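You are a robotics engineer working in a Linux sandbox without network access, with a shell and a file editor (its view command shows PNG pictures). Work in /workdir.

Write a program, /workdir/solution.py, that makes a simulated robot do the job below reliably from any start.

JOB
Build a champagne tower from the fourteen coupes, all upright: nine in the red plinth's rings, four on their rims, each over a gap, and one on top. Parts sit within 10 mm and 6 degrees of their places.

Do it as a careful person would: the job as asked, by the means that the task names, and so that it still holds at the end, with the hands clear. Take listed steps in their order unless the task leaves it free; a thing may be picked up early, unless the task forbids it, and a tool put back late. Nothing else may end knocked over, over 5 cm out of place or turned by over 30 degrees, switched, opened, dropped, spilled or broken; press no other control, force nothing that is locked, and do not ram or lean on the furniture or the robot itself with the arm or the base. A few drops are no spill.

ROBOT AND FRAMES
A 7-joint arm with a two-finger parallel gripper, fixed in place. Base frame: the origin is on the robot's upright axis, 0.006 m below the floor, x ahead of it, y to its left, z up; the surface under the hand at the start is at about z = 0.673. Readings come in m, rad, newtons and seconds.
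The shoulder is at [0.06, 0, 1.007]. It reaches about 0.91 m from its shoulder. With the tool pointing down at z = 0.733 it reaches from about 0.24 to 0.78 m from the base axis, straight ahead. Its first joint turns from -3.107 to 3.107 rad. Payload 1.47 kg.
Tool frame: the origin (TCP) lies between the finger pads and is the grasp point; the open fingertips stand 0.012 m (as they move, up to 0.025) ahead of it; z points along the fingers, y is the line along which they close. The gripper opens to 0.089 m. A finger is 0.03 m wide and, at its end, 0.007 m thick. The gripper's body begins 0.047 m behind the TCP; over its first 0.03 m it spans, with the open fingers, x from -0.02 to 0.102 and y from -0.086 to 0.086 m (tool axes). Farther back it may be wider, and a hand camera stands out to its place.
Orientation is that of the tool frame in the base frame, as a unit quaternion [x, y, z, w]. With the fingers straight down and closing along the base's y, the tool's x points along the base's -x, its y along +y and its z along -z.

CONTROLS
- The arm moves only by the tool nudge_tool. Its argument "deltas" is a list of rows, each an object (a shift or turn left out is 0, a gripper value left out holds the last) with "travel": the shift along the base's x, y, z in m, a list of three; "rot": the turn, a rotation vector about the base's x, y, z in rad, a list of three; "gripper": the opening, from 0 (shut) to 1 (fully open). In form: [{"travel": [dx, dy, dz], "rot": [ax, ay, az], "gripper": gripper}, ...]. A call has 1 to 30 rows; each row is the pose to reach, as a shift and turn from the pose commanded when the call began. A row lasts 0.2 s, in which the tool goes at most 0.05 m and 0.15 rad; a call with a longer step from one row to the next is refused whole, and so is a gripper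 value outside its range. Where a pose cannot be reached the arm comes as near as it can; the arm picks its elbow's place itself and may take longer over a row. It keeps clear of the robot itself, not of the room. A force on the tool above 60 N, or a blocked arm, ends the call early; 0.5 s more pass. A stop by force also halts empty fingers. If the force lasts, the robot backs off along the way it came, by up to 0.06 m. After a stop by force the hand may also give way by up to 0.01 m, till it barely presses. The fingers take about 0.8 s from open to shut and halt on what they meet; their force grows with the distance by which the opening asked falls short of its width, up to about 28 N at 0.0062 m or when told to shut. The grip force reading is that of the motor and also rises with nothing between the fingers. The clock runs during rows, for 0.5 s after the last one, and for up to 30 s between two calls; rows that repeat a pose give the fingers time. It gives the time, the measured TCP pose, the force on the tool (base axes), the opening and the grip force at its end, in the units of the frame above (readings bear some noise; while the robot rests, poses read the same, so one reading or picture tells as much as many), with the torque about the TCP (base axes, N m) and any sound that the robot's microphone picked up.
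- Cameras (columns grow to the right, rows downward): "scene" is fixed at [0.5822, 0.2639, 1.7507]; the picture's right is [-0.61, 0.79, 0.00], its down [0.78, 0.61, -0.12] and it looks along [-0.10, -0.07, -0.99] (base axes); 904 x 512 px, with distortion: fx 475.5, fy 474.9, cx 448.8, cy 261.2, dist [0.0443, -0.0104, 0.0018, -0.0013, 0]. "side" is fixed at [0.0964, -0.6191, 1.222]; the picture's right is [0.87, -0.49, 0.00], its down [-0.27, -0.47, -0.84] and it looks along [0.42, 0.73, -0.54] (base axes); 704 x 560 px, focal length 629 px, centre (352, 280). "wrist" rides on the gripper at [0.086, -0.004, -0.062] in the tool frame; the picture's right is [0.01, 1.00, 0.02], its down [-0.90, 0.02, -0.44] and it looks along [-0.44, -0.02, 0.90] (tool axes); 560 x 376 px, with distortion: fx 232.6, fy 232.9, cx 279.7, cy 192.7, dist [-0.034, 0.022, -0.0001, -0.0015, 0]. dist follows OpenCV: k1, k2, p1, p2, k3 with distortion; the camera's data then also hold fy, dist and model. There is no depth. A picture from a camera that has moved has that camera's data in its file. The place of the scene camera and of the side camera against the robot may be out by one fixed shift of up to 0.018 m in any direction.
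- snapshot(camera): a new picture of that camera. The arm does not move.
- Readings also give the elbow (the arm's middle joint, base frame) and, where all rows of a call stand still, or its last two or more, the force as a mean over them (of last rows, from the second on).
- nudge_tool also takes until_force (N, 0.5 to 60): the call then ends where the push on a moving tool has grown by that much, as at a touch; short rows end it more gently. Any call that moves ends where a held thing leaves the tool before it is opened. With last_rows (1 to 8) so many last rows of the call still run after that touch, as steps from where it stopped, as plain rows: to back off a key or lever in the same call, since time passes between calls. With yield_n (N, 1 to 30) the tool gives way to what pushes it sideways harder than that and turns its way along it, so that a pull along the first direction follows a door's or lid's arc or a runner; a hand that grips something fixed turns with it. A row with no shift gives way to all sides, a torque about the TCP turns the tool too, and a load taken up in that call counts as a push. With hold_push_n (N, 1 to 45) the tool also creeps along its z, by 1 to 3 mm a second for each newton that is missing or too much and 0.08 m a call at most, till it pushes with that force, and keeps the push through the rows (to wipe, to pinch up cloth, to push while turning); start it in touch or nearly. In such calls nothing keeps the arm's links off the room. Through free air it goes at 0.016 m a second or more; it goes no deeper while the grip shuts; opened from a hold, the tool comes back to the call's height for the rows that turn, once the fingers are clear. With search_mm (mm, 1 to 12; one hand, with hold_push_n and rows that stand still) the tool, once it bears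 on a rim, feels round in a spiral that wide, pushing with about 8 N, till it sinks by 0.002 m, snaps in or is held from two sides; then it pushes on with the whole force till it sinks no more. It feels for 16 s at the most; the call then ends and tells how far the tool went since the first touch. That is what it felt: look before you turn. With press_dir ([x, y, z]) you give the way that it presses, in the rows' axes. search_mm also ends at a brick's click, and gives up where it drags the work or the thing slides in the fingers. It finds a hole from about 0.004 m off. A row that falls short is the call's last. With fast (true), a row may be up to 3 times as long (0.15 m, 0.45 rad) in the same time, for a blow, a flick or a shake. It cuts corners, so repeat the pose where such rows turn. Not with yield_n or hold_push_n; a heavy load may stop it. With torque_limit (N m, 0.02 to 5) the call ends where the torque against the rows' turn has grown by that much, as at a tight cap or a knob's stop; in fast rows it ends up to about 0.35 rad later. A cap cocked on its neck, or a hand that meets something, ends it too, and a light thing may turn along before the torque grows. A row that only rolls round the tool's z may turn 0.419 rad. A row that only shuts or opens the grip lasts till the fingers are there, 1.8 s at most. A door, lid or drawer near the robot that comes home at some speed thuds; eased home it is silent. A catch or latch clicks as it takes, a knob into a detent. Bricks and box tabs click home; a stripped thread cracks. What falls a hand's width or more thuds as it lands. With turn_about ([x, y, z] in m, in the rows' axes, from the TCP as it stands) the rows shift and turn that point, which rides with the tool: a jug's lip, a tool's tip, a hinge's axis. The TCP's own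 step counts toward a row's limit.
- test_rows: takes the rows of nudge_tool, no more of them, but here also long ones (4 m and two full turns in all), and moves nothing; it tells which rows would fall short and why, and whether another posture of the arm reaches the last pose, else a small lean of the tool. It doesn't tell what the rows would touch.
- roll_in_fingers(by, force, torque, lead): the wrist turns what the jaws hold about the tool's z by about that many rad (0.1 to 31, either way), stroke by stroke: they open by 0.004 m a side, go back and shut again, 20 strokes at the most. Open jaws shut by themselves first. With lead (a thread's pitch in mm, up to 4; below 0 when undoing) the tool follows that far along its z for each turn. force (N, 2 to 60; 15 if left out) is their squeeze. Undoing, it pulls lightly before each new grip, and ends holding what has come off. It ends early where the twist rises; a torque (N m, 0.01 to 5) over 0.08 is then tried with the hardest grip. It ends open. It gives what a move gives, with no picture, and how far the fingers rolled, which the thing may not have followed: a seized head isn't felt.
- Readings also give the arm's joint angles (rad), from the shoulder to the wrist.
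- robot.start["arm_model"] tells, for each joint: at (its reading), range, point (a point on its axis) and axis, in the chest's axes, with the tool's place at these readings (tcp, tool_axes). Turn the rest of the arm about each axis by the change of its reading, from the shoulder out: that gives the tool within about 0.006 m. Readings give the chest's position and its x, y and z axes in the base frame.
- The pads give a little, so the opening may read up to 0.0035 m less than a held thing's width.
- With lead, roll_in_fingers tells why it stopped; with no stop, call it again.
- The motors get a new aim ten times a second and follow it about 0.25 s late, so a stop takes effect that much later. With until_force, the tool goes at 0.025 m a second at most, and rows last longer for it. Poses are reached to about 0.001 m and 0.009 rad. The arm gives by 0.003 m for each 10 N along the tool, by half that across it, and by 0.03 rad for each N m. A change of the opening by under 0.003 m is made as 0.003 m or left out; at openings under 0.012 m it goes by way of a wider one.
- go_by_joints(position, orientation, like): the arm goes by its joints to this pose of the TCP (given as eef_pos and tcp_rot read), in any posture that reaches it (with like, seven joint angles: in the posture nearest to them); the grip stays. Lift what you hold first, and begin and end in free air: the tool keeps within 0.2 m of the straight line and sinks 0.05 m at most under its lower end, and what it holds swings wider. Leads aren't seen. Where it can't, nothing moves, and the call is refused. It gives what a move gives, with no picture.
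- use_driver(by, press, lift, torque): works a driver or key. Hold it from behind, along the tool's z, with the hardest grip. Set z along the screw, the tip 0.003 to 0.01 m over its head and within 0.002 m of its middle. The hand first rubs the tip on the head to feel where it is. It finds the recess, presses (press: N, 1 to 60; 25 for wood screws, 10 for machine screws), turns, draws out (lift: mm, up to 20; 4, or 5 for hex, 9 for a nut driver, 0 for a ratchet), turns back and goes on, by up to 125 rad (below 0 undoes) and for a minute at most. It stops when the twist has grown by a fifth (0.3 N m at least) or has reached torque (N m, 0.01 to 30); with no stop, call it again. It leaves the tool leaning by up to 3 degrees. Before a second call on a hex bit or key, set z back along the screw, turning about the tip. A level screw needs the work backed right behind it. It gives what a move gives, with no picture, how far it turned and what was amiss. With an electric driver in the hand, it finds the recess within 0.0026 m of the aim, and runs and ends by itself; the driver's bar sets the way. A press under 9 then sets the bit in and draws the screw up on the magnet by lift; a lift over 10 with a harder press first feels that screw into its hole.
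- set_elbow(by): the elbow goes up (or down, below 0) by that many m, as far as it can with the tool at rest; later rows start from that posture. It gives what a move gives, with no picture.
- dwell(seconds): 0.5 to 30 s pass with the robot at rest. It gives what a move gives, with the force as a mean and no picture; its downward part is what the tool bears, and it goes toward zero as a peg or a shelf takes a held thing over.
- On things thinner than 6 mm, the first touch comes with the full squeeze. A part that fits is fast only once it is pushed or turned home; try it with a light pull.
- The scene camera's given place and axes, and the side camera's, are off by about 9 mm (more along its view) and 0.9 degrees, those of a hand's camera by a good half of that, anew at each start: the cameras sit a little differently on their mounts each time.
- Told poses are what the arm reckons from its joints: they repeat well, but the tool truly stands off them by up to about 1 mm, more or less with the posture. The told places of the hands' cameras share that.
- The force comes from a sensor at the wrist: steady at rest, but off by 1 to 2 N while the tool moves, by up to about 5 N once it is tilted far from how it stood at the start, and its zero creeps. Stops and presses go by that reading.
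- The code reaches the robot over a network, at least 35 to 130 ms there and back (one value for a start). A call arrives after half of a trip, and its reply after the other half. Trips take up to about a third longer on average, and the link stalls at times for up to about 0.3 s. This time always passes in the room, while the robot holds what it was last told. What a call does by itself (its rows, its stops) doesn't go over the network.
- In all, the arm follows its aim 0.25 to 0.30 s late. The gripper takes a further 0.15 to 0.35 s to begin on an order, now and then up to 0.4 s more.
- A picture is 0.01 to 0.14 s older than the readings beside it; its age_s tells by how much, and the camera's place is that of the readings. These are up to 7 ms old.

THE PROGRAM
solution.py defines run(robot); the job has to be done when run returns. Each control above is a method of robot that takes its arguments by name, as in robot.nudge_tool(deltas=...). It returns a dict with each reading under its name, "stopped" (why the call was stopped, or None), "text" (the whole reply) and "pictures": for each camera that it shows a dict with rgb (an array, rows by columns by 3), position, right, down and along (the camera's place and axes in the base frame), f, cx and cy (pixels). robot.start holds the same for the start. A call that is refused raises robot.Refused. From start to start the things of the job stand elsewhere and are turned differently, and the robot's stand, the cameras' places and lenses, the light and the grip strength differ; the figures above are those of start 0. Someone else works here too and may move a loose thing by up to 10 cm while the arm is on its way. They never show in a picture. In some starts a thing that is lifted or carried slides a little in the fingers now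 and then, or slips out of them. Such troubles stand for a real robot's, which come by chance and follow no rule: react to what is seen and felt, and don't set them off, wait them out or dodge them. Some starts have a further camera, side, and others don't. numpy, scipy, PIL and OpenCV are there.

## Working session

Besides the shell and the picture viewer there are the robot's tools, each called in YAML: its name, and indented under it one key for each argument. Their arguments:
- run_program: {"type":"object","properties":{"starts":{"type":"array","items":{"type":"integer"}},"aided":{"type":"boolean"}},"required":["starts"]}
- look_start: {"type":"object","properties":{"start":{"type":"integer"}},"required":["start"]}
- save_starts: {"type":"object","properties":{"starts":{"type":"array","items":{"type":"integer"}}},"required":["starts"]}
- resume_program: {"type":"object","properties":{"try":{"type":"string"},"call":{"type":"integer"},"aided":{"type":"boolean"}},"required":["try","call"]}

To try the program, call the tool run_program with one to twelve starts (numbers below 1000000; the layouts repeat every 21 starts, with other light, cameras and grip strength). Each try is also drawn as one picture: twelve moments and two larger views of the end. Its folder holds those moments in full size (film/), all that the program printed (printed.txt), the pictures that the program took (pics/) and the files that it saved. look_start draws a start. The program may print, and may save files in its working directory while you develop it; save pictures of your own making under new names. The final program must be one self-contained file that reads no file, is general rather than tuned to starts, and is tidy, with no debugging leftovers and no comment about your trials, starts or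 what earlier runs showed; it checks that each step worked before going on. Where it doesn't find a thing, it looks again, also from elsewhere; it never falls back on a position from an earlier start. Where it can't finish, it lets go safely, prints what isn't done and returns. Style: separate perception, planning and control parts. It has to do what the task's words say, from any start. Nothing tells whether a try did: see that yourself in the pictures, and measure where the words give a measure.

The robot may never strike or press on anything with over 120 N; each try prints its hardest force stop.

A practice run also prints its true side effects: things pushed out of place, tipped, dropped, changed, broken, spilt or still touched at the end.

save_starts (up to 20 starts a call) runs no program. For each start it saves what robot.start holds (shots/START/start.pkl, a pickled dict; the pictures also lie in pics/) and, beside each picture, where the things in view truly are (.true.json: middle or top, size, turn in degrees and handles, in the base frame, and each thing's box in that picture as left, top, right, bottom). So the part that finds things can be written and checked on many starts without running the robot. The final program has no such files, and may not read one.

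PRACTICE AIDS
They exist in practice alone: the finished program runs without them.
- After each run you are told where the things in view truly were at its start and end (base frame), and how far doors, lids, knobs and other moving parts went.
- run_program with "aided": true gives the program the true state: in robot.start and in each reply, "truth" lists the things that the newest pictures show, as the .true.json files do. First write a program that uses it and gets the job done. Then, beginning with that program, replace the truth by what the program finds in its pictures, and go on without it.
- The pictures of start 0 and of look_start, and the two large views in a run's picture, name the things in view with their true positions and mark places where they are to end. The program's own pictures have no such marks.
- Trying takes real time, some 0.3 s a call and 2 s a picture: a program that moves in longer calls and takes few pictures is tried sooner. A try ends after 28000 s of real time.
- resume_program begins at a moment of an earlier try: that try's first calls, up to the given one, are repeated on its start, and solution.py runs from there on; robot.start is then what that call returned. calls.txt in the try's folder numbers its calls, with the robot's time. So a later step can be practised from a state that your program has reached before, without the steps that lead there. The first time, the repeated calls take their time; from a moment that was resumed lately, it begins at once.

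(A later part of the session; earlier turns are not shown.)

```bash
class Planner:
    """Chooses grips, routes and viewpoints. `rims` are always the coupes to keep clear of."""

    def __init__(self, kinematics, shape, floor):
        self.kinematics, self.shape, self.floor = kinematics, shape, floor

    def over(self, rim, rims):
        """How far a coupe has to rise from this place to pass over its neighbours."""
        tops = [other[2] for other in rims if apart(other, rim) < 3.5 * self.shape.radius and other[2] < rim[2] + 0.03]
        return max(0.0, max(tops + [self.floor]) + self.shape.height - rim[2]) + HEADROOM

    def approach(self, rim, grip, rims, limit):
        """The best heading for this grip at this place, or None."""
        arm, radius, lift = self.kinematics, self.shape.radius, self.over(rim, rims) * UP
        options = []
        for twist in np.radians(np.arange(-130, 131, 10)):
            heading = arm.bearing(rim) + twist
            pose = grip.pose(rim, heading, self.shape)
            if abs(twist) * grip.lean > 0.55 or not all(arm.reaches(p, limit) for p in (pose, pose.shifted(lift))):
                continue
            finger_room = clearance(placed(pose, finger(-grip.side)), rims, radius)
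            body_room = clearance(placed(pose, BODY), rims, radius)
            if finger_room < 0.003 or body_room < 0.012:
                continue
            stretches = arm.stretch(pose), arm.stretch(pose.shifted(lift))
            camera_out = apart(pose.point(BODY[2, :3]), arm.shoulder)
            excess = np.maximum([0.014 - finger_room, 0.035 - body_room, max(stretches) - 0.59,
                                 0.22 - min(stretches), camera_out - 0.7, 0.3 - camera_out], 0)
            cost = excess @ [60, 20, 10, 10, 3, 5] + 0.04 * abs(twist) + 0.5 * grip.lean * (1 + abs(twist))
            options.append((cost, heading, pose))
        for cost, heading, pose in sorted(options, key=lambda option: option[0])[:6]:
            low, high = arm.solve(pose), arm.solve(pose.shifted(lift))
            if low is None or high is None or np.abs(low - high).max() > 0.8:
                continue
            if clearance(arm.balls(low, BODY)[0], rims, radius) > 0.015:
                return Approach(grip, heading, cost)
        return None

    def transfer(self, source, target, rims):
        """The approaches at both ends of the best way to move a coupe, or None."""
        pairs = []
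        for lean, side in product(LEANS, (1, -1)):
            if pairs and lean > min(a.cost + b.cost for a, b in pairs):
                break
            take = self.approach(source, Grip(lean, side), rims, 0.642)
            leave = take and self.approach(target, Grip(lean, side), rims, 0.625)
            if leave:
                pairs.append((take, leave))
        return min(pairs, key=lambda pair: pair[0].cost + pair[1].cost, default=None)

    def urgency(self, rim, plinth):
        """Coupes that are far off, behind the plinth or beside it should go while the tower is low."""
        shoulder = self.kinematics.shoulder
        under_arm = apart(np.linspace(shoulder, rim, 20), plinth.centre).min()
        reach = apart(rim, shoulder)
        return 3 * max(0, reach - 0.66) + max(0, 0.3 - under_arm) + max(0, 0.3 - reach) + 0.1 * reach

    def next_slot(self, free, plinth):
        """The lowest tier first and its far end first, which leaves the near side to the fingers."""
        return min(free, key=lambda s: (s.tier, -apart(plinth.point(s.cell), self.kinematics.shoulder)))

    def room(self, joints, carried, rims):
        links, tool = self.kinematics.balls(joints, carried)
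        return min(clearance(np.vstack([links, tool]), rims, self.shape.radius),
                   (tool[:, 2] - tool[:, 3]).min() - self.floor)

    def raised(self, pose, z):
        """The pose at this height or above, drawn in as far as the arm needs."""
        pose = pose.at_height(max(z, pose.place[2]))
        for _ in range(30):
            if self.kinematics.stretch(pose) < 0.645:
                break
            pose = pose.shifted(-0.01 * level(self.kinematics.bearing(pose.place)))
        return pose

    def route(self, start, goal, load, rims):
        """Two poses, over the start and over the goal, between which the joints can swing freely."""
        carried = np.vstack([BODY, finger(1), finger(-1), load])
        ends = [self.kinematics.solve(pose) for pose in (start, goal)]
        if ends[1] is None:
            return None
        least = min([0.025] + [self.room(end, carried, rims) for end in ends if end is not None]) - 0.004
        for z in min(start.place[2], goal.place[2]) + np.arange(0, 0.5, 0.02):
            tops = self.raised(start, z), self.raised(goal, z)
            corners = [self.kinematics.solve(top) for top in tops]
            if any(corner is None for corner in corners):
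                continue
            corners = [joints for joints in (ends[0], *corners, ends[1]) if joints is not None]
            path = np.vstack([np.linspace(a, b, int(np.abs(b - a).max() / 0.04) + 2)
                              for a, b in zip(corners, corners[1:])])
            if all(self.room(joints, carried, rims) > least for joints in path):
                return tops
        return None

    def viewpoint(self, mount, target, twist, leans, distance, rims):
        """A free pose from which the hand camera looks at the target, or None."""
        sight = unit(mount.axes @ [0, -0.12, 1])
        hand = np.vstack([BODY, finger(1), finger(-1)])
        for lean, further in product(leans, (0, 0.08)):
            axes = hand_axes(self.kinematics.bearing(target) + np.radians(twist), np.radians(lean))
            pose = Pose(target - axes @ (mount.place + (distance + further) * sight), axes)
            joints = self.kinematics.solve(pose) if self.kinematics.reaches(pose, 0.63) else None
            if joints is not None and joints[3] < 2.8 and self.room(joints, hand, rims) > HEADROOM:
                return pose
        return None


E
cat > src/d_control.py <<'E'
# ------------------------------------------------------------------- control

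class Arm:
    """Moves the tool and keeps track of the pose that is commanded."""

    def __init__(self, robot):
        self.robot, self.reading = robot, robot.start
        self.kinematics = Kinematics(robot.start)
        self.aim = self.pose

    @property
    def pose(self):
        return Pose(np.array(self.reading["eef_pos"]), Rotation.from_quat(self.reading["tcp_rot"]).as_matrix())

    @property
    def opening(self):
        return self.reading["opening"]

    @property
    def pinching(self):
        return 0.002 < self.opening < 0.014

    def arrived(self, goal):
        """Tells whether the last call reached its goal, and takes up where it left the arm."""
        near = (np.linalg.norm(self.pose.place - goal.place) < 0.004
                and np.linalg.norm(turn_between(self.pose.axes, goal.axes)) < 0.03)
        there = near and not self.reading["stopped"]
        self.aim = goal if there else self.pose
        return there

    def follow(self, poses, opening=None, **options):
        for first in range(0, len(poses), 30):
            part = poses[first:first + 30]
            rows = [{"travel": (pose.place - self.aim.place).tolist(),
                     "rot": turn_between(self.aim.axes, pose.axes).tolist()} for pose in part]
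            if opening is not None:
                rows[0]["gripper"] = opening / FULL_OPENING
            self.reading = self.robot.nudge_tool(deltas=rows, **options)
            if not self.arrived(part[-1]):
                return False
        return True

    @staticmethod
    def line(start, goal, step):
        shift, rotation = goal.place - start.place, turn_between(start.axes, goal.axes)
        count = int(max(np.linalg.norm(shift) / step, np.linalg.norm(rotation) / 0.1)) + 1
        return [Pose(start.place + t * shift, turn(t * rotation) @ start.axes) for t in np.arange(1, count + 1) / count]

    def move(self, goal, step=0.03):
        if not self.follow(self.line(self.aim, goal, step) + [goal]):
            raise Setback(f"a move ended early ({self.reading['stopped'] or 'out of reach'})")

    def feel(self, poses, force):
        """Follows the poses until something pushes back; tells whether it did."""
        if not self.follow(poses, until_force=force) and not self.reading["stopped"]:
            raise Setback("a move ended early (out of reach)")
        return bool(self.reading["stopped"])

    def swing(self, goal):
        """A long move by the joints, which keeps the elbow up; along an arc if that is refused."""
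        try:
            self.reading = self.robot.go_by_joints(
                position=goal.place.tolist(), orientation=Rotation.from_matrix(goal.axes).as_quat().tolist(),
                like=self.kinematics.solve(goal).tolist())
            there = self.arrived(goal)
        except self.robot.Refused:
            there = self.follow(self.arc(goal))
        if not there:
            raise Setback(f"a move ended early ({self.reading['stopped'] or 'out of reach'})")

    def arc(self, goal):
        """Poses round the robot's axis that turn the hand the way that its last joint allows."""
        arm, start = self.kinematics, self.aim
        sweep = arm.bearing(goal.place) - arm.bearing(start.place)
        spin = sweep + arm.twist(goal) - arm.twist(start)
        shift = (goal.place - arm.shoulder) @ turn(sweep * UP) - (start.place - arm.shoulder)
        rest = turn_between(start.axes, turn(-spin * UP) @ goal.axes)
        count = int(max((np.linalg.norm(shift) + 0.9 * abs(sweep)) / 0.04, (abs(spin) + np.linalg.norm(rest)) / 0.12)) + 1
        return [Pose(arm.shoulder + turn(t * sweep * UP) @ (start.place - arm.shoulder + t * shift),
                     turn(t * spin * UP) @ turn(t * rest) @ start.axes) for t in np.arange(1, count + 1) / count] + [goal]

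    def set_opening(self, opening):
        self.follow([self.aim] * 2, opening)

    def rest(self):
        self.reading = self.robot.dwell(seconds=0.5)


class HandCamera:
    """Takes calibrated views in which the fingers are masked."""

    def __init__(self, arm):
        self.arm, self.error = arm, np.zeros(9)
        self.mount = arm.pose.inverse() @ View(arm.reading["pictures"]["wrist"]).told

    def tool(self, view):
        return view.told @ self.mount.inverse()

    def look(self):
        view = View(self.arm.robot.snapshot(camera="wrist")["pictures"]["wrist"], self.error)
        inner = self.arm.opening / 2
        tip = FINGERTIP + 0.002 - 0.012 * (self.arm.opening / FULL_OPENING) ** 2
        for side, (thickness, back) in product((1, -1), ((0.008, 0), (0.014, 0.018), (0.022, 0.04))):
            corners = product((-0.016, 0.016), (side * (inner - 0.001), side * (inner + thickness)), (tip - back, -0.04))
            view.hide(self.tool(view).point(list(corners)))
        return view


E
cat > src/e_task.py <<'E'
# ---------------------------------------------------------------------- task

SEEN = 0.24   # the least edge support at which a coupe counts as seen

# Viewpoints: the hand's twist and the leans to try (degrees), and the camera's distance.
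PLINTH_VIEWS = [(135, (0,), 0.42), (100, (-15, 0), 0.30), (60, (0, 15), 0.29), (45, (35, 20), 0.42),
                (0, (0, 15), 0.30), (0, (45, 35), 0.34), (-45, (35, 20), 0.30), (-70, (0, 15), 0.44),
                (-100, (-15, 0), 0.40), (-135, (0,), 0.29)]
SPARE_PLINTH_VIEWS = [(twist, (-10, 0, 15), distance) for distance in (0.5, 0.35) for twist in (-120, -80, 80, 120)]


@dataclass(frozen=True, eq=False)
class Load:
    """The coupe in the fingers, in the tool frame: the middle of its rim, its axis
    and the pinched point. With it: where it stood, and how it was taken."""
    rim: np.ndarray
    axis: np.ndarray
    pinch: np.ndarray
    origin: np.ndarray
    taken: Approach

    def balls(self, shape):
        across = unit(np.cross(self.axis, [0, 1, 0]))
        spokes = turn(np.outer(np.arange(8) * np.pi / 4, self.axis)) @ across
        points = np.vstack([self.rim - depth * shape.height * self.axis + width * shape.radius * spokes
                            for depth, width in ((0.2, 1.05), (1.0, 0.9))])
        return np.column_stack([points, np.zeros(len(points))])

    def upright_at(self, rim, axes):
        """The tool's pose, as near these axes as can be, that holds it upright with its rim there."""
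        axis = axes @ self.axis
        axes = Rotation.align_vectors([UP], [axis])[0].as_matrix() @ axes
        return Pose(rim - axes @ self.rim, axes)


class Builder:
    def __init__(self, robot):
        self.robot, self.arm = robot, Arm(robot)
        self.camera = HandCamera(self.arm)
        self.plinth, self.shape = None, Shape(0.08, 0.1)
        self.planner = Planner(self.arm.kinematics, self.shape, self.arm.pose.place[2] - 0.1)
        self.loose = []    # rims of the coupes that are still to be used
        self.tower = {}    # slot -> rim, as seen after the coupe was let go
        self.load = None

    # Moving and looking

    def standing(self, but=None):
        return [rim for rim in self.loose + list(self.tower.values()) if rim is not but]

    def travel(self, goal):
        load = self.load.balls(self.shape) if self.load else np.zeros((0, 4))
        route = self.planner.route(self.arm.aim, goal, load, self.standing())
        if route is None:
            raise Setback("there is no free way")
        if np.linalg.norm(route[0].place - self.arm.aim.place) > 0.002:
            self.arm.move(route[0])
        self.arm.swing(route[1])
        if np.linalg.norm(route[1].place - goal.place) > 0.002:
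            self.arm.move(goal)
        else:
            self.arm.rest()

    def view_of(self, target, twist, leans, distance):
        """A view of the target from that viewpoint, or None where the arm can't stand there."""
        pose = self.planner.viewpoint(self.camera.mount, target, twist, leans, distance, self.standing())
        if pose is None:
            return None
        try:
            self.travel(pose)
        except Setback as reason:
            print(f"Leaving out a view: {reason}.")
            return None
        return self.camera.look()

    # Finding the plinth and the coupes

    def plinth_guesses(self):
        """Where to look for the plinth: at what is red in the first pictures, then all over the table."""
        z = self.arm.pose.place[2] - 0.29
        pictures = self.robot.start["pictures"]
        views = [View(pictures[name]) for name in ("scene", "wrist", "side") if name in pictures]
        patches = [(view, red_patch(view)) for view in views]
        return ([view.on_level(pixel, z)[0] for view, pixel in patches if pixel is not None]
                + [at_height(self.arm.kinematics.shoulder + 0.48 * level(b), z) for b in (0.4, 1.0, -0.2, -0.8)])

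    def first_sighting(self, guesses, side):
        for guess, twist in product(guesses, (120, 70)):
            for _ in range(2):
                view = self.view_of(guess, side * twist, (0, 15, 30), 0.45)
                pixel = red_patch(view) if view else None
                if pixel is None:
                    break
                sighting = find_rings(view)
                if sighting:
                    return sighting
                guess = view.on_level(pixel, guess[2])[0]
        raise Setback("the plinth is nowhere to be seen")

    def locate_plinth(self):
        """Finds the plinth and calibrates the camera on its rings; gives the views it took."""
        side = np.sign(self.arm.kinematics.twist(self.arm.pose))
        sightings = [self.first_sighting(self.plinth_guesses(), side)]
        views, plinth, misfit = [sightings[0].view], sightings[0].plinth, np.inf
        for number, (twist, leans, distance) in enumerate(PLINTH_VIEWS + SPARE_PLINTH_VIEWS):
            ranges = [np.linalg.norm(s.view.pose.place - plinth.centre) for s in sightings]
            if number >= len(PLINTH_VIEWS) and len(sightings) >= 7 and np.ptp(ranges) > 0.09:
                break
            view = self.view_of(plinth.centre, side * twist, leans, distance)
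            views += [view] if view else []
            sighting = view and find_rings(view)
            if sighting:
                sightings.append(sighting)
                plinth, self.camera.error, misfit = calibrate(sightings)
                if len(sightings) >= 3 and misfit < 0.5:
                    self.planner.floor = plinth.centre[2] + 0.11
        if len(sightings) < 4 or misfit > 0.5:
            raise Setback("the views of the plinth do not agree")
        self.plinth = plinth
        return [view.correct(self.camera.error) for view in views]

    def rim_places(self, centre, reach):
        """Where the rim of a loose coupe can be, on the table or on the plinth."""
        rims = at_height(centre, self.plinth.centre[2] + self.shape.height) + square(reach, 0.004)
        rims = rims[(apart(rims, centre) < reach) & (apart(rims, self.arm.kinematics.shoulder) < 1.0)]
        for rim in self.tower.values():
            rims = rims[apart(rims, rim) > 1.8 * self.shape.radius]
        rims[self.plinth.distance(rims) > 0, 2] -= self.shape.plinth_height
        return rims

    def count_in(self, views, centre, reach):
        """Replaces what is known of this area by what the views show; tells whether all coupes are known."""
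        kept = [rim for rim in self.loose if apart(rim, centre) > reach - 0.01]
        rims = self.rim_places(centre, reach)
        for rim in kept:
            rims = rims[apart(rims, rim) > self.shape.radius]
        wanted = COUPES - len(self.tower) - len(kept) - bool(self.load)
        found = [rim for rim, support in find_standing(views, self.shape, rims, wanted + 4) if support > SEEN]
        self.loose = kept + found
        return len(found) == wanted

    def survey(self, views=()):
        """Looks over the whole table, from more places while coupes are missing."""
        views, arm = list(views), self.arm.kinematics
        for radius, bearings in ((0.52, (-45, -20, 20, 45)), (0.68, (-50, -25, 0, 25, 50)), (0.36, (-60, -30, 0, 30, 60))):
            side = np.sign(arm.twist(self.arm.pose))
            for way, bearing in product((side, -side), bearings):
                target = arm.shoulder + radius * level(arm.bearing(self.plinth.centre) + way * np.radians(bearing))
                view = self.view_of(at_height(target, self.plinth.centre[2]), way * 90, (0, 15), 0.43)
                views += [view] if view else []
            if self.count_in(views, self.plinth.centre, 0.85):
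                return

    def look_again(self, spot):
        """Finds the coupes round a spot where something has changed."""
        target = at_height(spot, self.plinth.centre[2] + 0.03)
        side = np.sign(self.arm.kinematics.twist(self.arm.pose))
        views = [self.view_of(target, side * twist, leans, 0.36)
                 for twist, leans in ((110, (0, -15)), (40, (0, 25, 50)), (0, (0, 50, 65)), (-40, (0, 25, 50)))]
        if not self.count_in([view for view in views if view], spot, 0.16):
            self.survey()

    def explore(self):
        views = self.locate_plinth()
        self.shape = measure_shape(views, self.plinth)
        rims_z = self.plinth.centre[2] - self.shape.plinth_height + self.shape.height
        self.planner = Planner(self.arm.kinematics, self.shape, rims_z)
        self.survey(views)
        self.arm.set_opening(PINCH_OPENING)

    # Handling one coupe

    def confirm(self, rim):
        """The coupe under the hand as it stands now; its surroundings have to be as they were."""
        view = self.camera.look()
        seen, support = fit_standing([view], self.shape, rim, 0.012)
        if support < SEEN or apart(seen, rim) > 0.006:
            raise Setback("a coupe is not where it was")
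        around = self.rim_places(rim, 2 * self.shape.radius + 0.035)
        for known in self.standing():
            around = around[apart(around, known) > (1.9 * self.shape.radius if known is rim else 0.015)]
        if any(support > 1.3 * SEEN for _, support in find_standing([view], self.shape, around, 2)):
            raise Setback("another coupe has come to stand beside this one")
        return seen

    def take(self, rim, approach):
        pose = approach.grip.pose(rim, approach.heading, self.shape)
        above = (HEADROOM + 0.16 * self.shape.height) * UP
        self.travel(pose.shifted(above))
        seen = self.confirm(rim)
        pose = pose.shifted(seen - rim)
        near = pose.shifted(above - 0.02 * UP)
        if self.arm.feel(Arm.line(self.arm.aim, near, 0.005) + Arm.line(near, pose, 0.004), 3.0):
            raise Setback("the fingers met something on their way down")
        self.arm.set_opening(0.0)
        if not self.arm.pinching:
            raise Setback("the fingers did not close on the bowl's wall")
        local = pose.inverse()
        middle = local.point(seen)
        self.load = Load(middle, local.axes @ UP, middle * [1, 0, 1], seen, approach)
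        self.loose = [other for other in self.loose if other is not rim]
        self.arm.move(pose.shifted(0.015 * UP), 0.005)
        self.check_load()
        self.arm.move(pose.shifted(self.planner.over(rim, self.standing()) * UP), 0.02)

    def check_load(self):
        """Measures how the coupe sits in the fingers; gives the view."""
        for spread in ((0.0015, 0.06), (0.004, 0.18)):
            if not self.arm.pinching:
                raise Setback("the coupe has left the fingers")
            view = self.camera.look()
            tool, load = self.camera.tool(view), self.load
            rim, axis, support = fit_held(view, self.shape, tool.point(load.rim), tool.axes @ load.axis,
                                          tool.point(load.pinch), spread)
            if support > 1.3 * SEEN:
                self.load = replace(load, rim=tool.inverse().point(rim), axis=axis @ tool.axes)
                return view
        raise Setback("the coupe can't be made out in the fingers")

    def carry(self, rim, approach):
        """Brings the coupe upright over a place; gives the view from there."""
        axes = hand_axes(approach.heading, approach.grip.lean)
        self.travel(self.load.upright_at(rim + self.planner.over(rim, self.standing()) * UP, axes))
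        return self.check_load()

    def set_down(self, rim):
        """Lowers the coupe from over a place until its foot bears there."""
        pose = self.load.upright_at(rim, self.arm.aim.axes)
        if self.arm.aim.place[2] - pose.place[2] > 0.045:
            self.arm.move(pose.at_height(self.arm.aim.place[2] - 0.01))
            self.arm.move(pose.shifted(0.028 * UP), 0.015)
            self.check_load()
        for _ in range(4):
            pose = self.load.upright_at(rim, self.arm.aim.axes)
            level_off, near = pose.at_height(self.arm.aim.place[2]), pose.shifted(0.004 * UP)
            way = Arm.line(self.arm.aim, level_off, 0.003) + Arm.line(level_off, near, 0.004)
            touched = self.arm.feel(way + Arm.line(near, pose.shifted(-0.008 * UP), 0.001), 1.8)
            self.check_load()
            held = self.arm.pose.point(self.load.rim)
            foot = held - self.shape.height * self.arm.pose.axes @ self.load.axis
            if touched and abs(held[2] - rim[2] + 0.002) < 0.006 and apart(foot, rim) < 0.002 and apart(foot, held) < 0.004:
                return
            self.arm.move(self.arm.aim.at_height(max(self.arm.aim.place[2], pose.place[2]) + 0.008), 0.004)
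            self.check_load()
        raise Setback("the coupe would not sit down in its place")

    def let_go(self):
        self.arm.set_opening(PINCH_OPENING)
        self.load = None
        self.arm.move(self.arm.aim.shifted((HEADROOM + 0.16 * self.shape.height) * UP), 0.01)

    # Building

    def choose(self, target):
        """The most urgent coupe that can be brought to the target, with both approaches."""
        for rim in sorted(self.loose, key=lambda rim: -self.planner.urgency(rim, self.plinth)):
            approaches = self.planner.transfer(rim, target, self.standing(but=rim))
            if approaches:
                return (rim, *approaches)
        raise Setback("no coupe can be brought to the next place")

    def fill(self, slot):
        target = slot.rim(self.plinth, self.shape)
        rim, take, leave = self.choose(target)
        self.take(rim, take)
        self.carry(target, leave)
        self.set_down(target)
        self.let_go()
        seen, support = fit_standing([self.camera.look()], self.shape, target, 0.012)
        if support < SEEN or apart(seen, target) > 0.004:
            raise Setback("the coupe is not seen in its place")
        self.tower[slot] = seen

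    def free_hand(self):
        """Puts a held coupe back where it stood, and leaves the hand open over the rims."""
        if self.load and self.arm.pinching:
            origin = self.load.origin
            held = self.arm.pose.point(self.load.rim)
            self.arm.move(self.arm.aim.shifted(self.planner.over(held, self.standing()) * UP), 0.015)
            self.carry(origin, self.load.taken)
            self.set_down(origin)
        self.let_go()

    def build(self):
        self.explore()
        setbacks = 0
        while len(self.tower) < COUPES:
            try:
                self.fill(self.planner.next_slot([s for s in SLOTS if s not in self.tower], self.plinth))
                setbacks = 0
            except Setback as reason:
                setbacks += 1
                if setbacks > 3:
                    raise
                print(f"Looking again: {reason}.")
                self.free_hand()
                self.look_again(self.arm.pose.place)


def run(robot):
    builder = Builder(robot)
    try:
        builder.build()
        print("The tower stands.")
    except (Setback, robot.Refused) as reason:
        builder.free_hand()
        print(f"Not done: {COUPES - len(builder.tower)} coupes are not in the tower; {reason}.")
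E
cat > src/z_debug.py <<'E'


# ---- development harness (not part of the final file)
import pickle, time, builtins, traceback
_out = open('out.txt', 'w'); _LOG = []; _S = {'truth': None, 't': 0, 'n': 0}
def _p(*a): builtins.print('%4d %6.1f' % (_S['n'], _S['t']), *a, file=_out, flush=True)
def print(*a): _p('PRINT', *a); builtins.print(*a)
def _mm(x): return np.round(np.asarray(x) * 1000, 1).tolist()
class _Robot:
    def __init__(s, r): s.r = r; s.start = r.start; s.Refused = r.Refused
    def __getattr__(s, name):
        def call(**kw):
            _S['n'] += 1
            try: o = getattr(s.r, name)(**kw)
            except s.Refused as e: _p('REFUSED', name, e, kw if name != 'nudge_tool' else ''); raise
            if 'time' in o: _S['t'] = o['time']; _S['last'] = {k: o[k] for k in ('eef_pos', 'tcp_rot', 'opening')}
            if name == 'snapshot':
                _S['truth'] = o.get('truth'); pic = dict(o['pictures'][kw['camera']]); pic['rgb'] = cv2.imencode('.png', pic['rgb'])[1]
                _LOG.append(dict(n=_S['n'], pic=pic, truth=o.get('truth'), **_S.get('last', {})))
            elif 'time' in o and name != 'dwell':
                extra = {k: v for k, v in o.items() if k not in ('stopped', 'text', 'time', 'eef_pos', 'tcp_rot', 'ft_force', 'moment', 'opening', 'grip_force', 'joint angles', 'elbow', 'chest position', 'chest axes', 'truth', 'pictures', 'mean force') and 'joints allow' not in k}
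                _p('  .', name[:5], kw.get('until_force', ''), o['eef_pos'], 'F', o['ft_force'], 'op', o['opening'], 'q', np.round(o['joint angles'], 1).tolist(), (o['stopped'] or '')[:90], 'EXTRA %s' % extra if extra else '')
            return o
        return call
def _near(p):
    if not _S['truth']: return ''
    t = min((t for t in _S['truth'] if 'coupe' in t['name']), key=lambda t: np.linalg.norm(np.array(t['centre']) - p), default=None)
    return t and 'true-est %s tilt %s' % (_mm(np.array(t['centre']) - p), t['tilt'])
def _wrap(owner, name, after):
    f = owner[name] if isinstance(owner, dict) else getattr(owner, name)
    def g(*a, **k):
        r = f(*a, **k); after(r, *a, **k); return r
    if isinstance(owner, dict): owner[name] = g
    else: setattr(owner, name, g)
_wrap(globals(), 'calibrate', lambda r, s: _p('cal', len(s), _mm(r[0].centre), round(r[0].pitch, 4), _mm(r[1][:7]), round(r[2], 2)))
_wrap(globals(), 'measure_shape', lambda r, *a: _p('SHAPE', r))
_wrap(globals(), 'find_standing', lambda r, v, *a: _p('found', len(v), [round(float(s), 2) for _, s in r]))
_wrap(globals(), 'ring_support', lambda r, *a: _p('rings', np.round(r, 2)))
_wrap(globals(), 'fit_standing', lambda r, v, sh, rim, reach=0: reach > 0.01 and _p('stand', _mm(r[0] - rim), 'sup %.2f' % r[1], _near(r[0] - sh.height / 2 * UP)))
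_wrap(globals(), 'fit_held', lambda r, v, sh, rim, ax, *a: _p('held moved', _mm(r[0] - rim), 'turned %.1f tilt %.1f sup %.2f' % (np.degrees(np.arccos(min(1, r[1] @ ax))), np.degrees(np.arccos(min(1, r[1][2]))), r[2]), _near(r[0] - sh.height / 2 * r[1])))
_wrap(Builder, 'choose', lambda r, b, t, *a: _p('CHOOSE', len(b.tower), _mm(r[0]), '->', _mm(t), 'lean %.0f side %d' % (np.degrees(r[1].grip.lean), r[1].grip.side), 'tw', [round(np.degrees(wrap(x.heading - b.arm.kinematics.bearing(q)))) for x, q in zip(r[1:], (r[0], t))], 'cost %.2f %.2f' % (r[1].cost, r[2].cost)))
_wrap(Builder, '__init__', lambda r, b, *a: _S.update(b=b))
_run = run
def run(robot):
    t = time.time()
    try: _run(_Robot(robot))
    finally:
        b = _S['b']; _p('END real %.0f' % (time.time() - t))
        pickle.dump(dict(log=_LOG, error=b.camera.error, plinth=b.plinth and (b.plinth.centre, b.plinth.yaw, b.plinth.pitch), height=b.shape.height), open('log.pkl', 'wb'))
E
cat > mk.sh <<'E'
#!/bin/bash
cd /workdir; cat src/[a-e]_*.py > final.py; if [ "$1" = final ]; then cp final.py solution.py; else cat final.py src/z_debug.py $1 > solution.py; fi; python3 -m py_compile solution.py
E
chmod +x mk.sh; ./mk.sh
cat > exp/t5.py <<'E'
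import sys,time; sys.path.insert(0,'.')
from final import *
from dev import load
for s in range(21):
    d,c,p=load(s); k=Kinematics(d); P=Plinth(np.r_[p['centre'][:2],p['foot_top_z'][1]],np.radians(p['yaw']),0.303*p['size'][0]); sh=Shape(P.pitch,c[0]['size'][2])
    pl=Planner(k,sh,c[0]['foot_top_z'][1]); loose=[np.r_[t['centre'][:2],t['foot_top_z'][1]] for t in c]; tower={}; o=[]; t0=time.time(); cur=None
    while len(tower)<14:
        sl=pl.next_slot([x for x in SLOTS if x not in tower],P); tg=sl.rim(P,sh)
        for n,r in enumerate(sorted(loose,key=lambda r:-pl.urgency(r,P))):
            rims=[x for x in loose if x is not r]+list(tower.values()); a=pl.transfer(r,tg,rims)
            if a: break
        else: o.append('FAIL'); break
        g=a[0].grip.pose(r,a[0].heading,sh); e=a[1].grip.pose(tg,a[1].heading,sh); li=g.inverse(); ld=Load(li.point(r),li.axes@UP,None,None,None)
        ok=(cur is None or pl.route(cur,g.shifted(.046*UP),np.zeros((0,4)),rims+[r])) and pl.route(g.shifted(pl.over(r,rims)*UP),e.shifted(pl.over(tg,rims)*UP),ld.balls(sh),rims); cur=e.shifted(.046*UP)
        o.append('%s%d/%.1f%s'%('*'*n,round(np.degrees(a[0].grip.lean)),a[0].cost+a[1].cost,'' if ok else 'NOROUTE')); loose=[x for x in loose if x is not r]; tower[sl]=tg
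    print(s,' '.join(o),'%.0fs'%(time.time()-t0))
E
python3 exp/t5.py
```

```text
0 40/1.0 0/0.5 0/0.3 0/0.4 0/0.0 0/0.0 0/0.0 0/0.0 0/0.0 0/0.0 0/0.0 0/0.0 0/0.0 0/0.0 1s
1 30/0.6 30/0.8 30/0.9 0/0.2 15/0.4 0/0.0 0/0.0 15/0.4 0/0.0 0/0.0 15/0.3 0/0.0 0/0.0 0/0.0 1s
2 0/0.3 0/0.0 0/0.0 0/0.0 0/0.0 0/0.0 0/0.0 0/0.0 0/0.0 0/0.0 0/0.0 0/0.0 0/0.0 0/0.0 1s
3 40/1.3 50/1.5 40/1.0 0/0.3 0/0.1 0/0.0 0/0.0 0/0.0 0/0.0 0/0.2 0/0.2 0/0.0 0/0.0 0/0.0 1s
4 40/1.5 40/1.1 30/0.7 30/0.6 15/0.3 0/0.0 0/0.0 0/0.0 0/0.0 0/0.0 0/0.0 0/0.2 0/0.0 0/0.0 1s
5 40/1.3 40/1.0 30/0.7 15/0.3 15/0.5 15/0.5 0/0.0 0/0.0 0/0.2 15/0.4 30/0.8 15/0.4 15/0.3 15/0.6 1s
6 0/0.4 0/0.5 30/0.8 0/0.0 0/0.0 0/0.2 0/0.0 0/0.0 0/0.0 0/0.0 0/0.0 0/0.0 0/0.0 0/0.0 1s
7 30/0.9 15/0.6 15/0.5 0/0.0 0/0.0 0/0.0 15/0.3 15/0.3 0/0.0 0/0.1 15/0.5 0/0.1 0/0.1 15/0.3 1s
8 50/2.2 30/0.8 30/0.7 0/0.5 0/0.0 0/0.0 0/0.0 0/0.0 0/0.0 0/0.0 0/0.0 0/0.0 0/0.0 0/0.0 1s
9 30/1.0 40/1.6 0/0.6 0/0.2 0/0.0 0/0.0 0/0.1 0/0.0 0/0.0 0/0.0 0/0.0 0/0.0 0/0.0 0/0.0 1s
10 0/0.2 0/0.0 0/0.3 0/0.0 0/0.1 0/0.0 0/0.0 0/0.0 0/0.0 0/0.0 0/0.0 0/0.0 0/0.0 0/0.0 1s
11 40/1.0 40/1.7 30/0.7 15/0.4 0/0.0 0/0.0 0/0.0 0/0.0 0/0.0 0/0.0 0/0.0 0/0.0 0/0.0 0/0.0 1s
12 30/0.7 15/0.3 30/0.6 0/0.0 0/0.1 0/0.0 0/0.0 0/0.0 0/0.0 0/0.0 0/0.0 15/0.3 0/0.0 0/0.0 1s
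13 40/1.0 40/1.1 50/1.2 15/0.4 0/0.0 15/0.4 0/0.0 0/0.0 0/0.0 0/0.0 0/0.0 0/0.0 0/0.0 0/0.0 1s
14 40/1.6 30/0.8 30/0.9 0/0.3 0/0.0 0/0.0 0/0.0 0/0.0 0/0.0 0/0.0 0/0.0 0/0.0 0/0.0 0/0.0 1s
15 30/1.0 30/0.9 0/0.2 0/0.0 0/0.0 0/0.0 0/0.0 0/0.0 0/0.0 0/0.0 0/0.0 0/0.0 0/0.0 0/0.0 1s
16 30/0.8 30/0.7 15/0.6 0/0.0 30/0.7 0/0.0 0/0.0 0/0.2 0/0.0 0/0.0 0/0.0 0/0.0 0/0.0 0/0.0 1s
17 0/0.4 30/0.7 0/0.3 15/0.5 30/0.7 0/0.0 0/0.0 0/0.0 0/0.1 0/0.0 0/0.0 0/0.0 0/0.0 0/0.0 1s
18 0/0.1 0/0.2 0/0.6 0/0.7 0/0.2 0/0.0 0/0.0 0/0.0 0/0.0 0/0.0 0/0.0 0/0.0 0/0.0 0/0.0 1s
19 56/1.4 40/1.0 15/0.4 15/0.3 0/0.2 15/0.5 0/0.0 0/0.0 0/0.0 0/0.0 0/0.0 0/0.0 0/0.0 0/0.0 1s
20 30/0.8 0/0.0 0/0.0 0/0.5 0/0.0 0/0.0 0/0.0 0/0.0 0/0.0 0/0.0 0/0.0 0/0.0 0/0.0 0/0.0 1s
```

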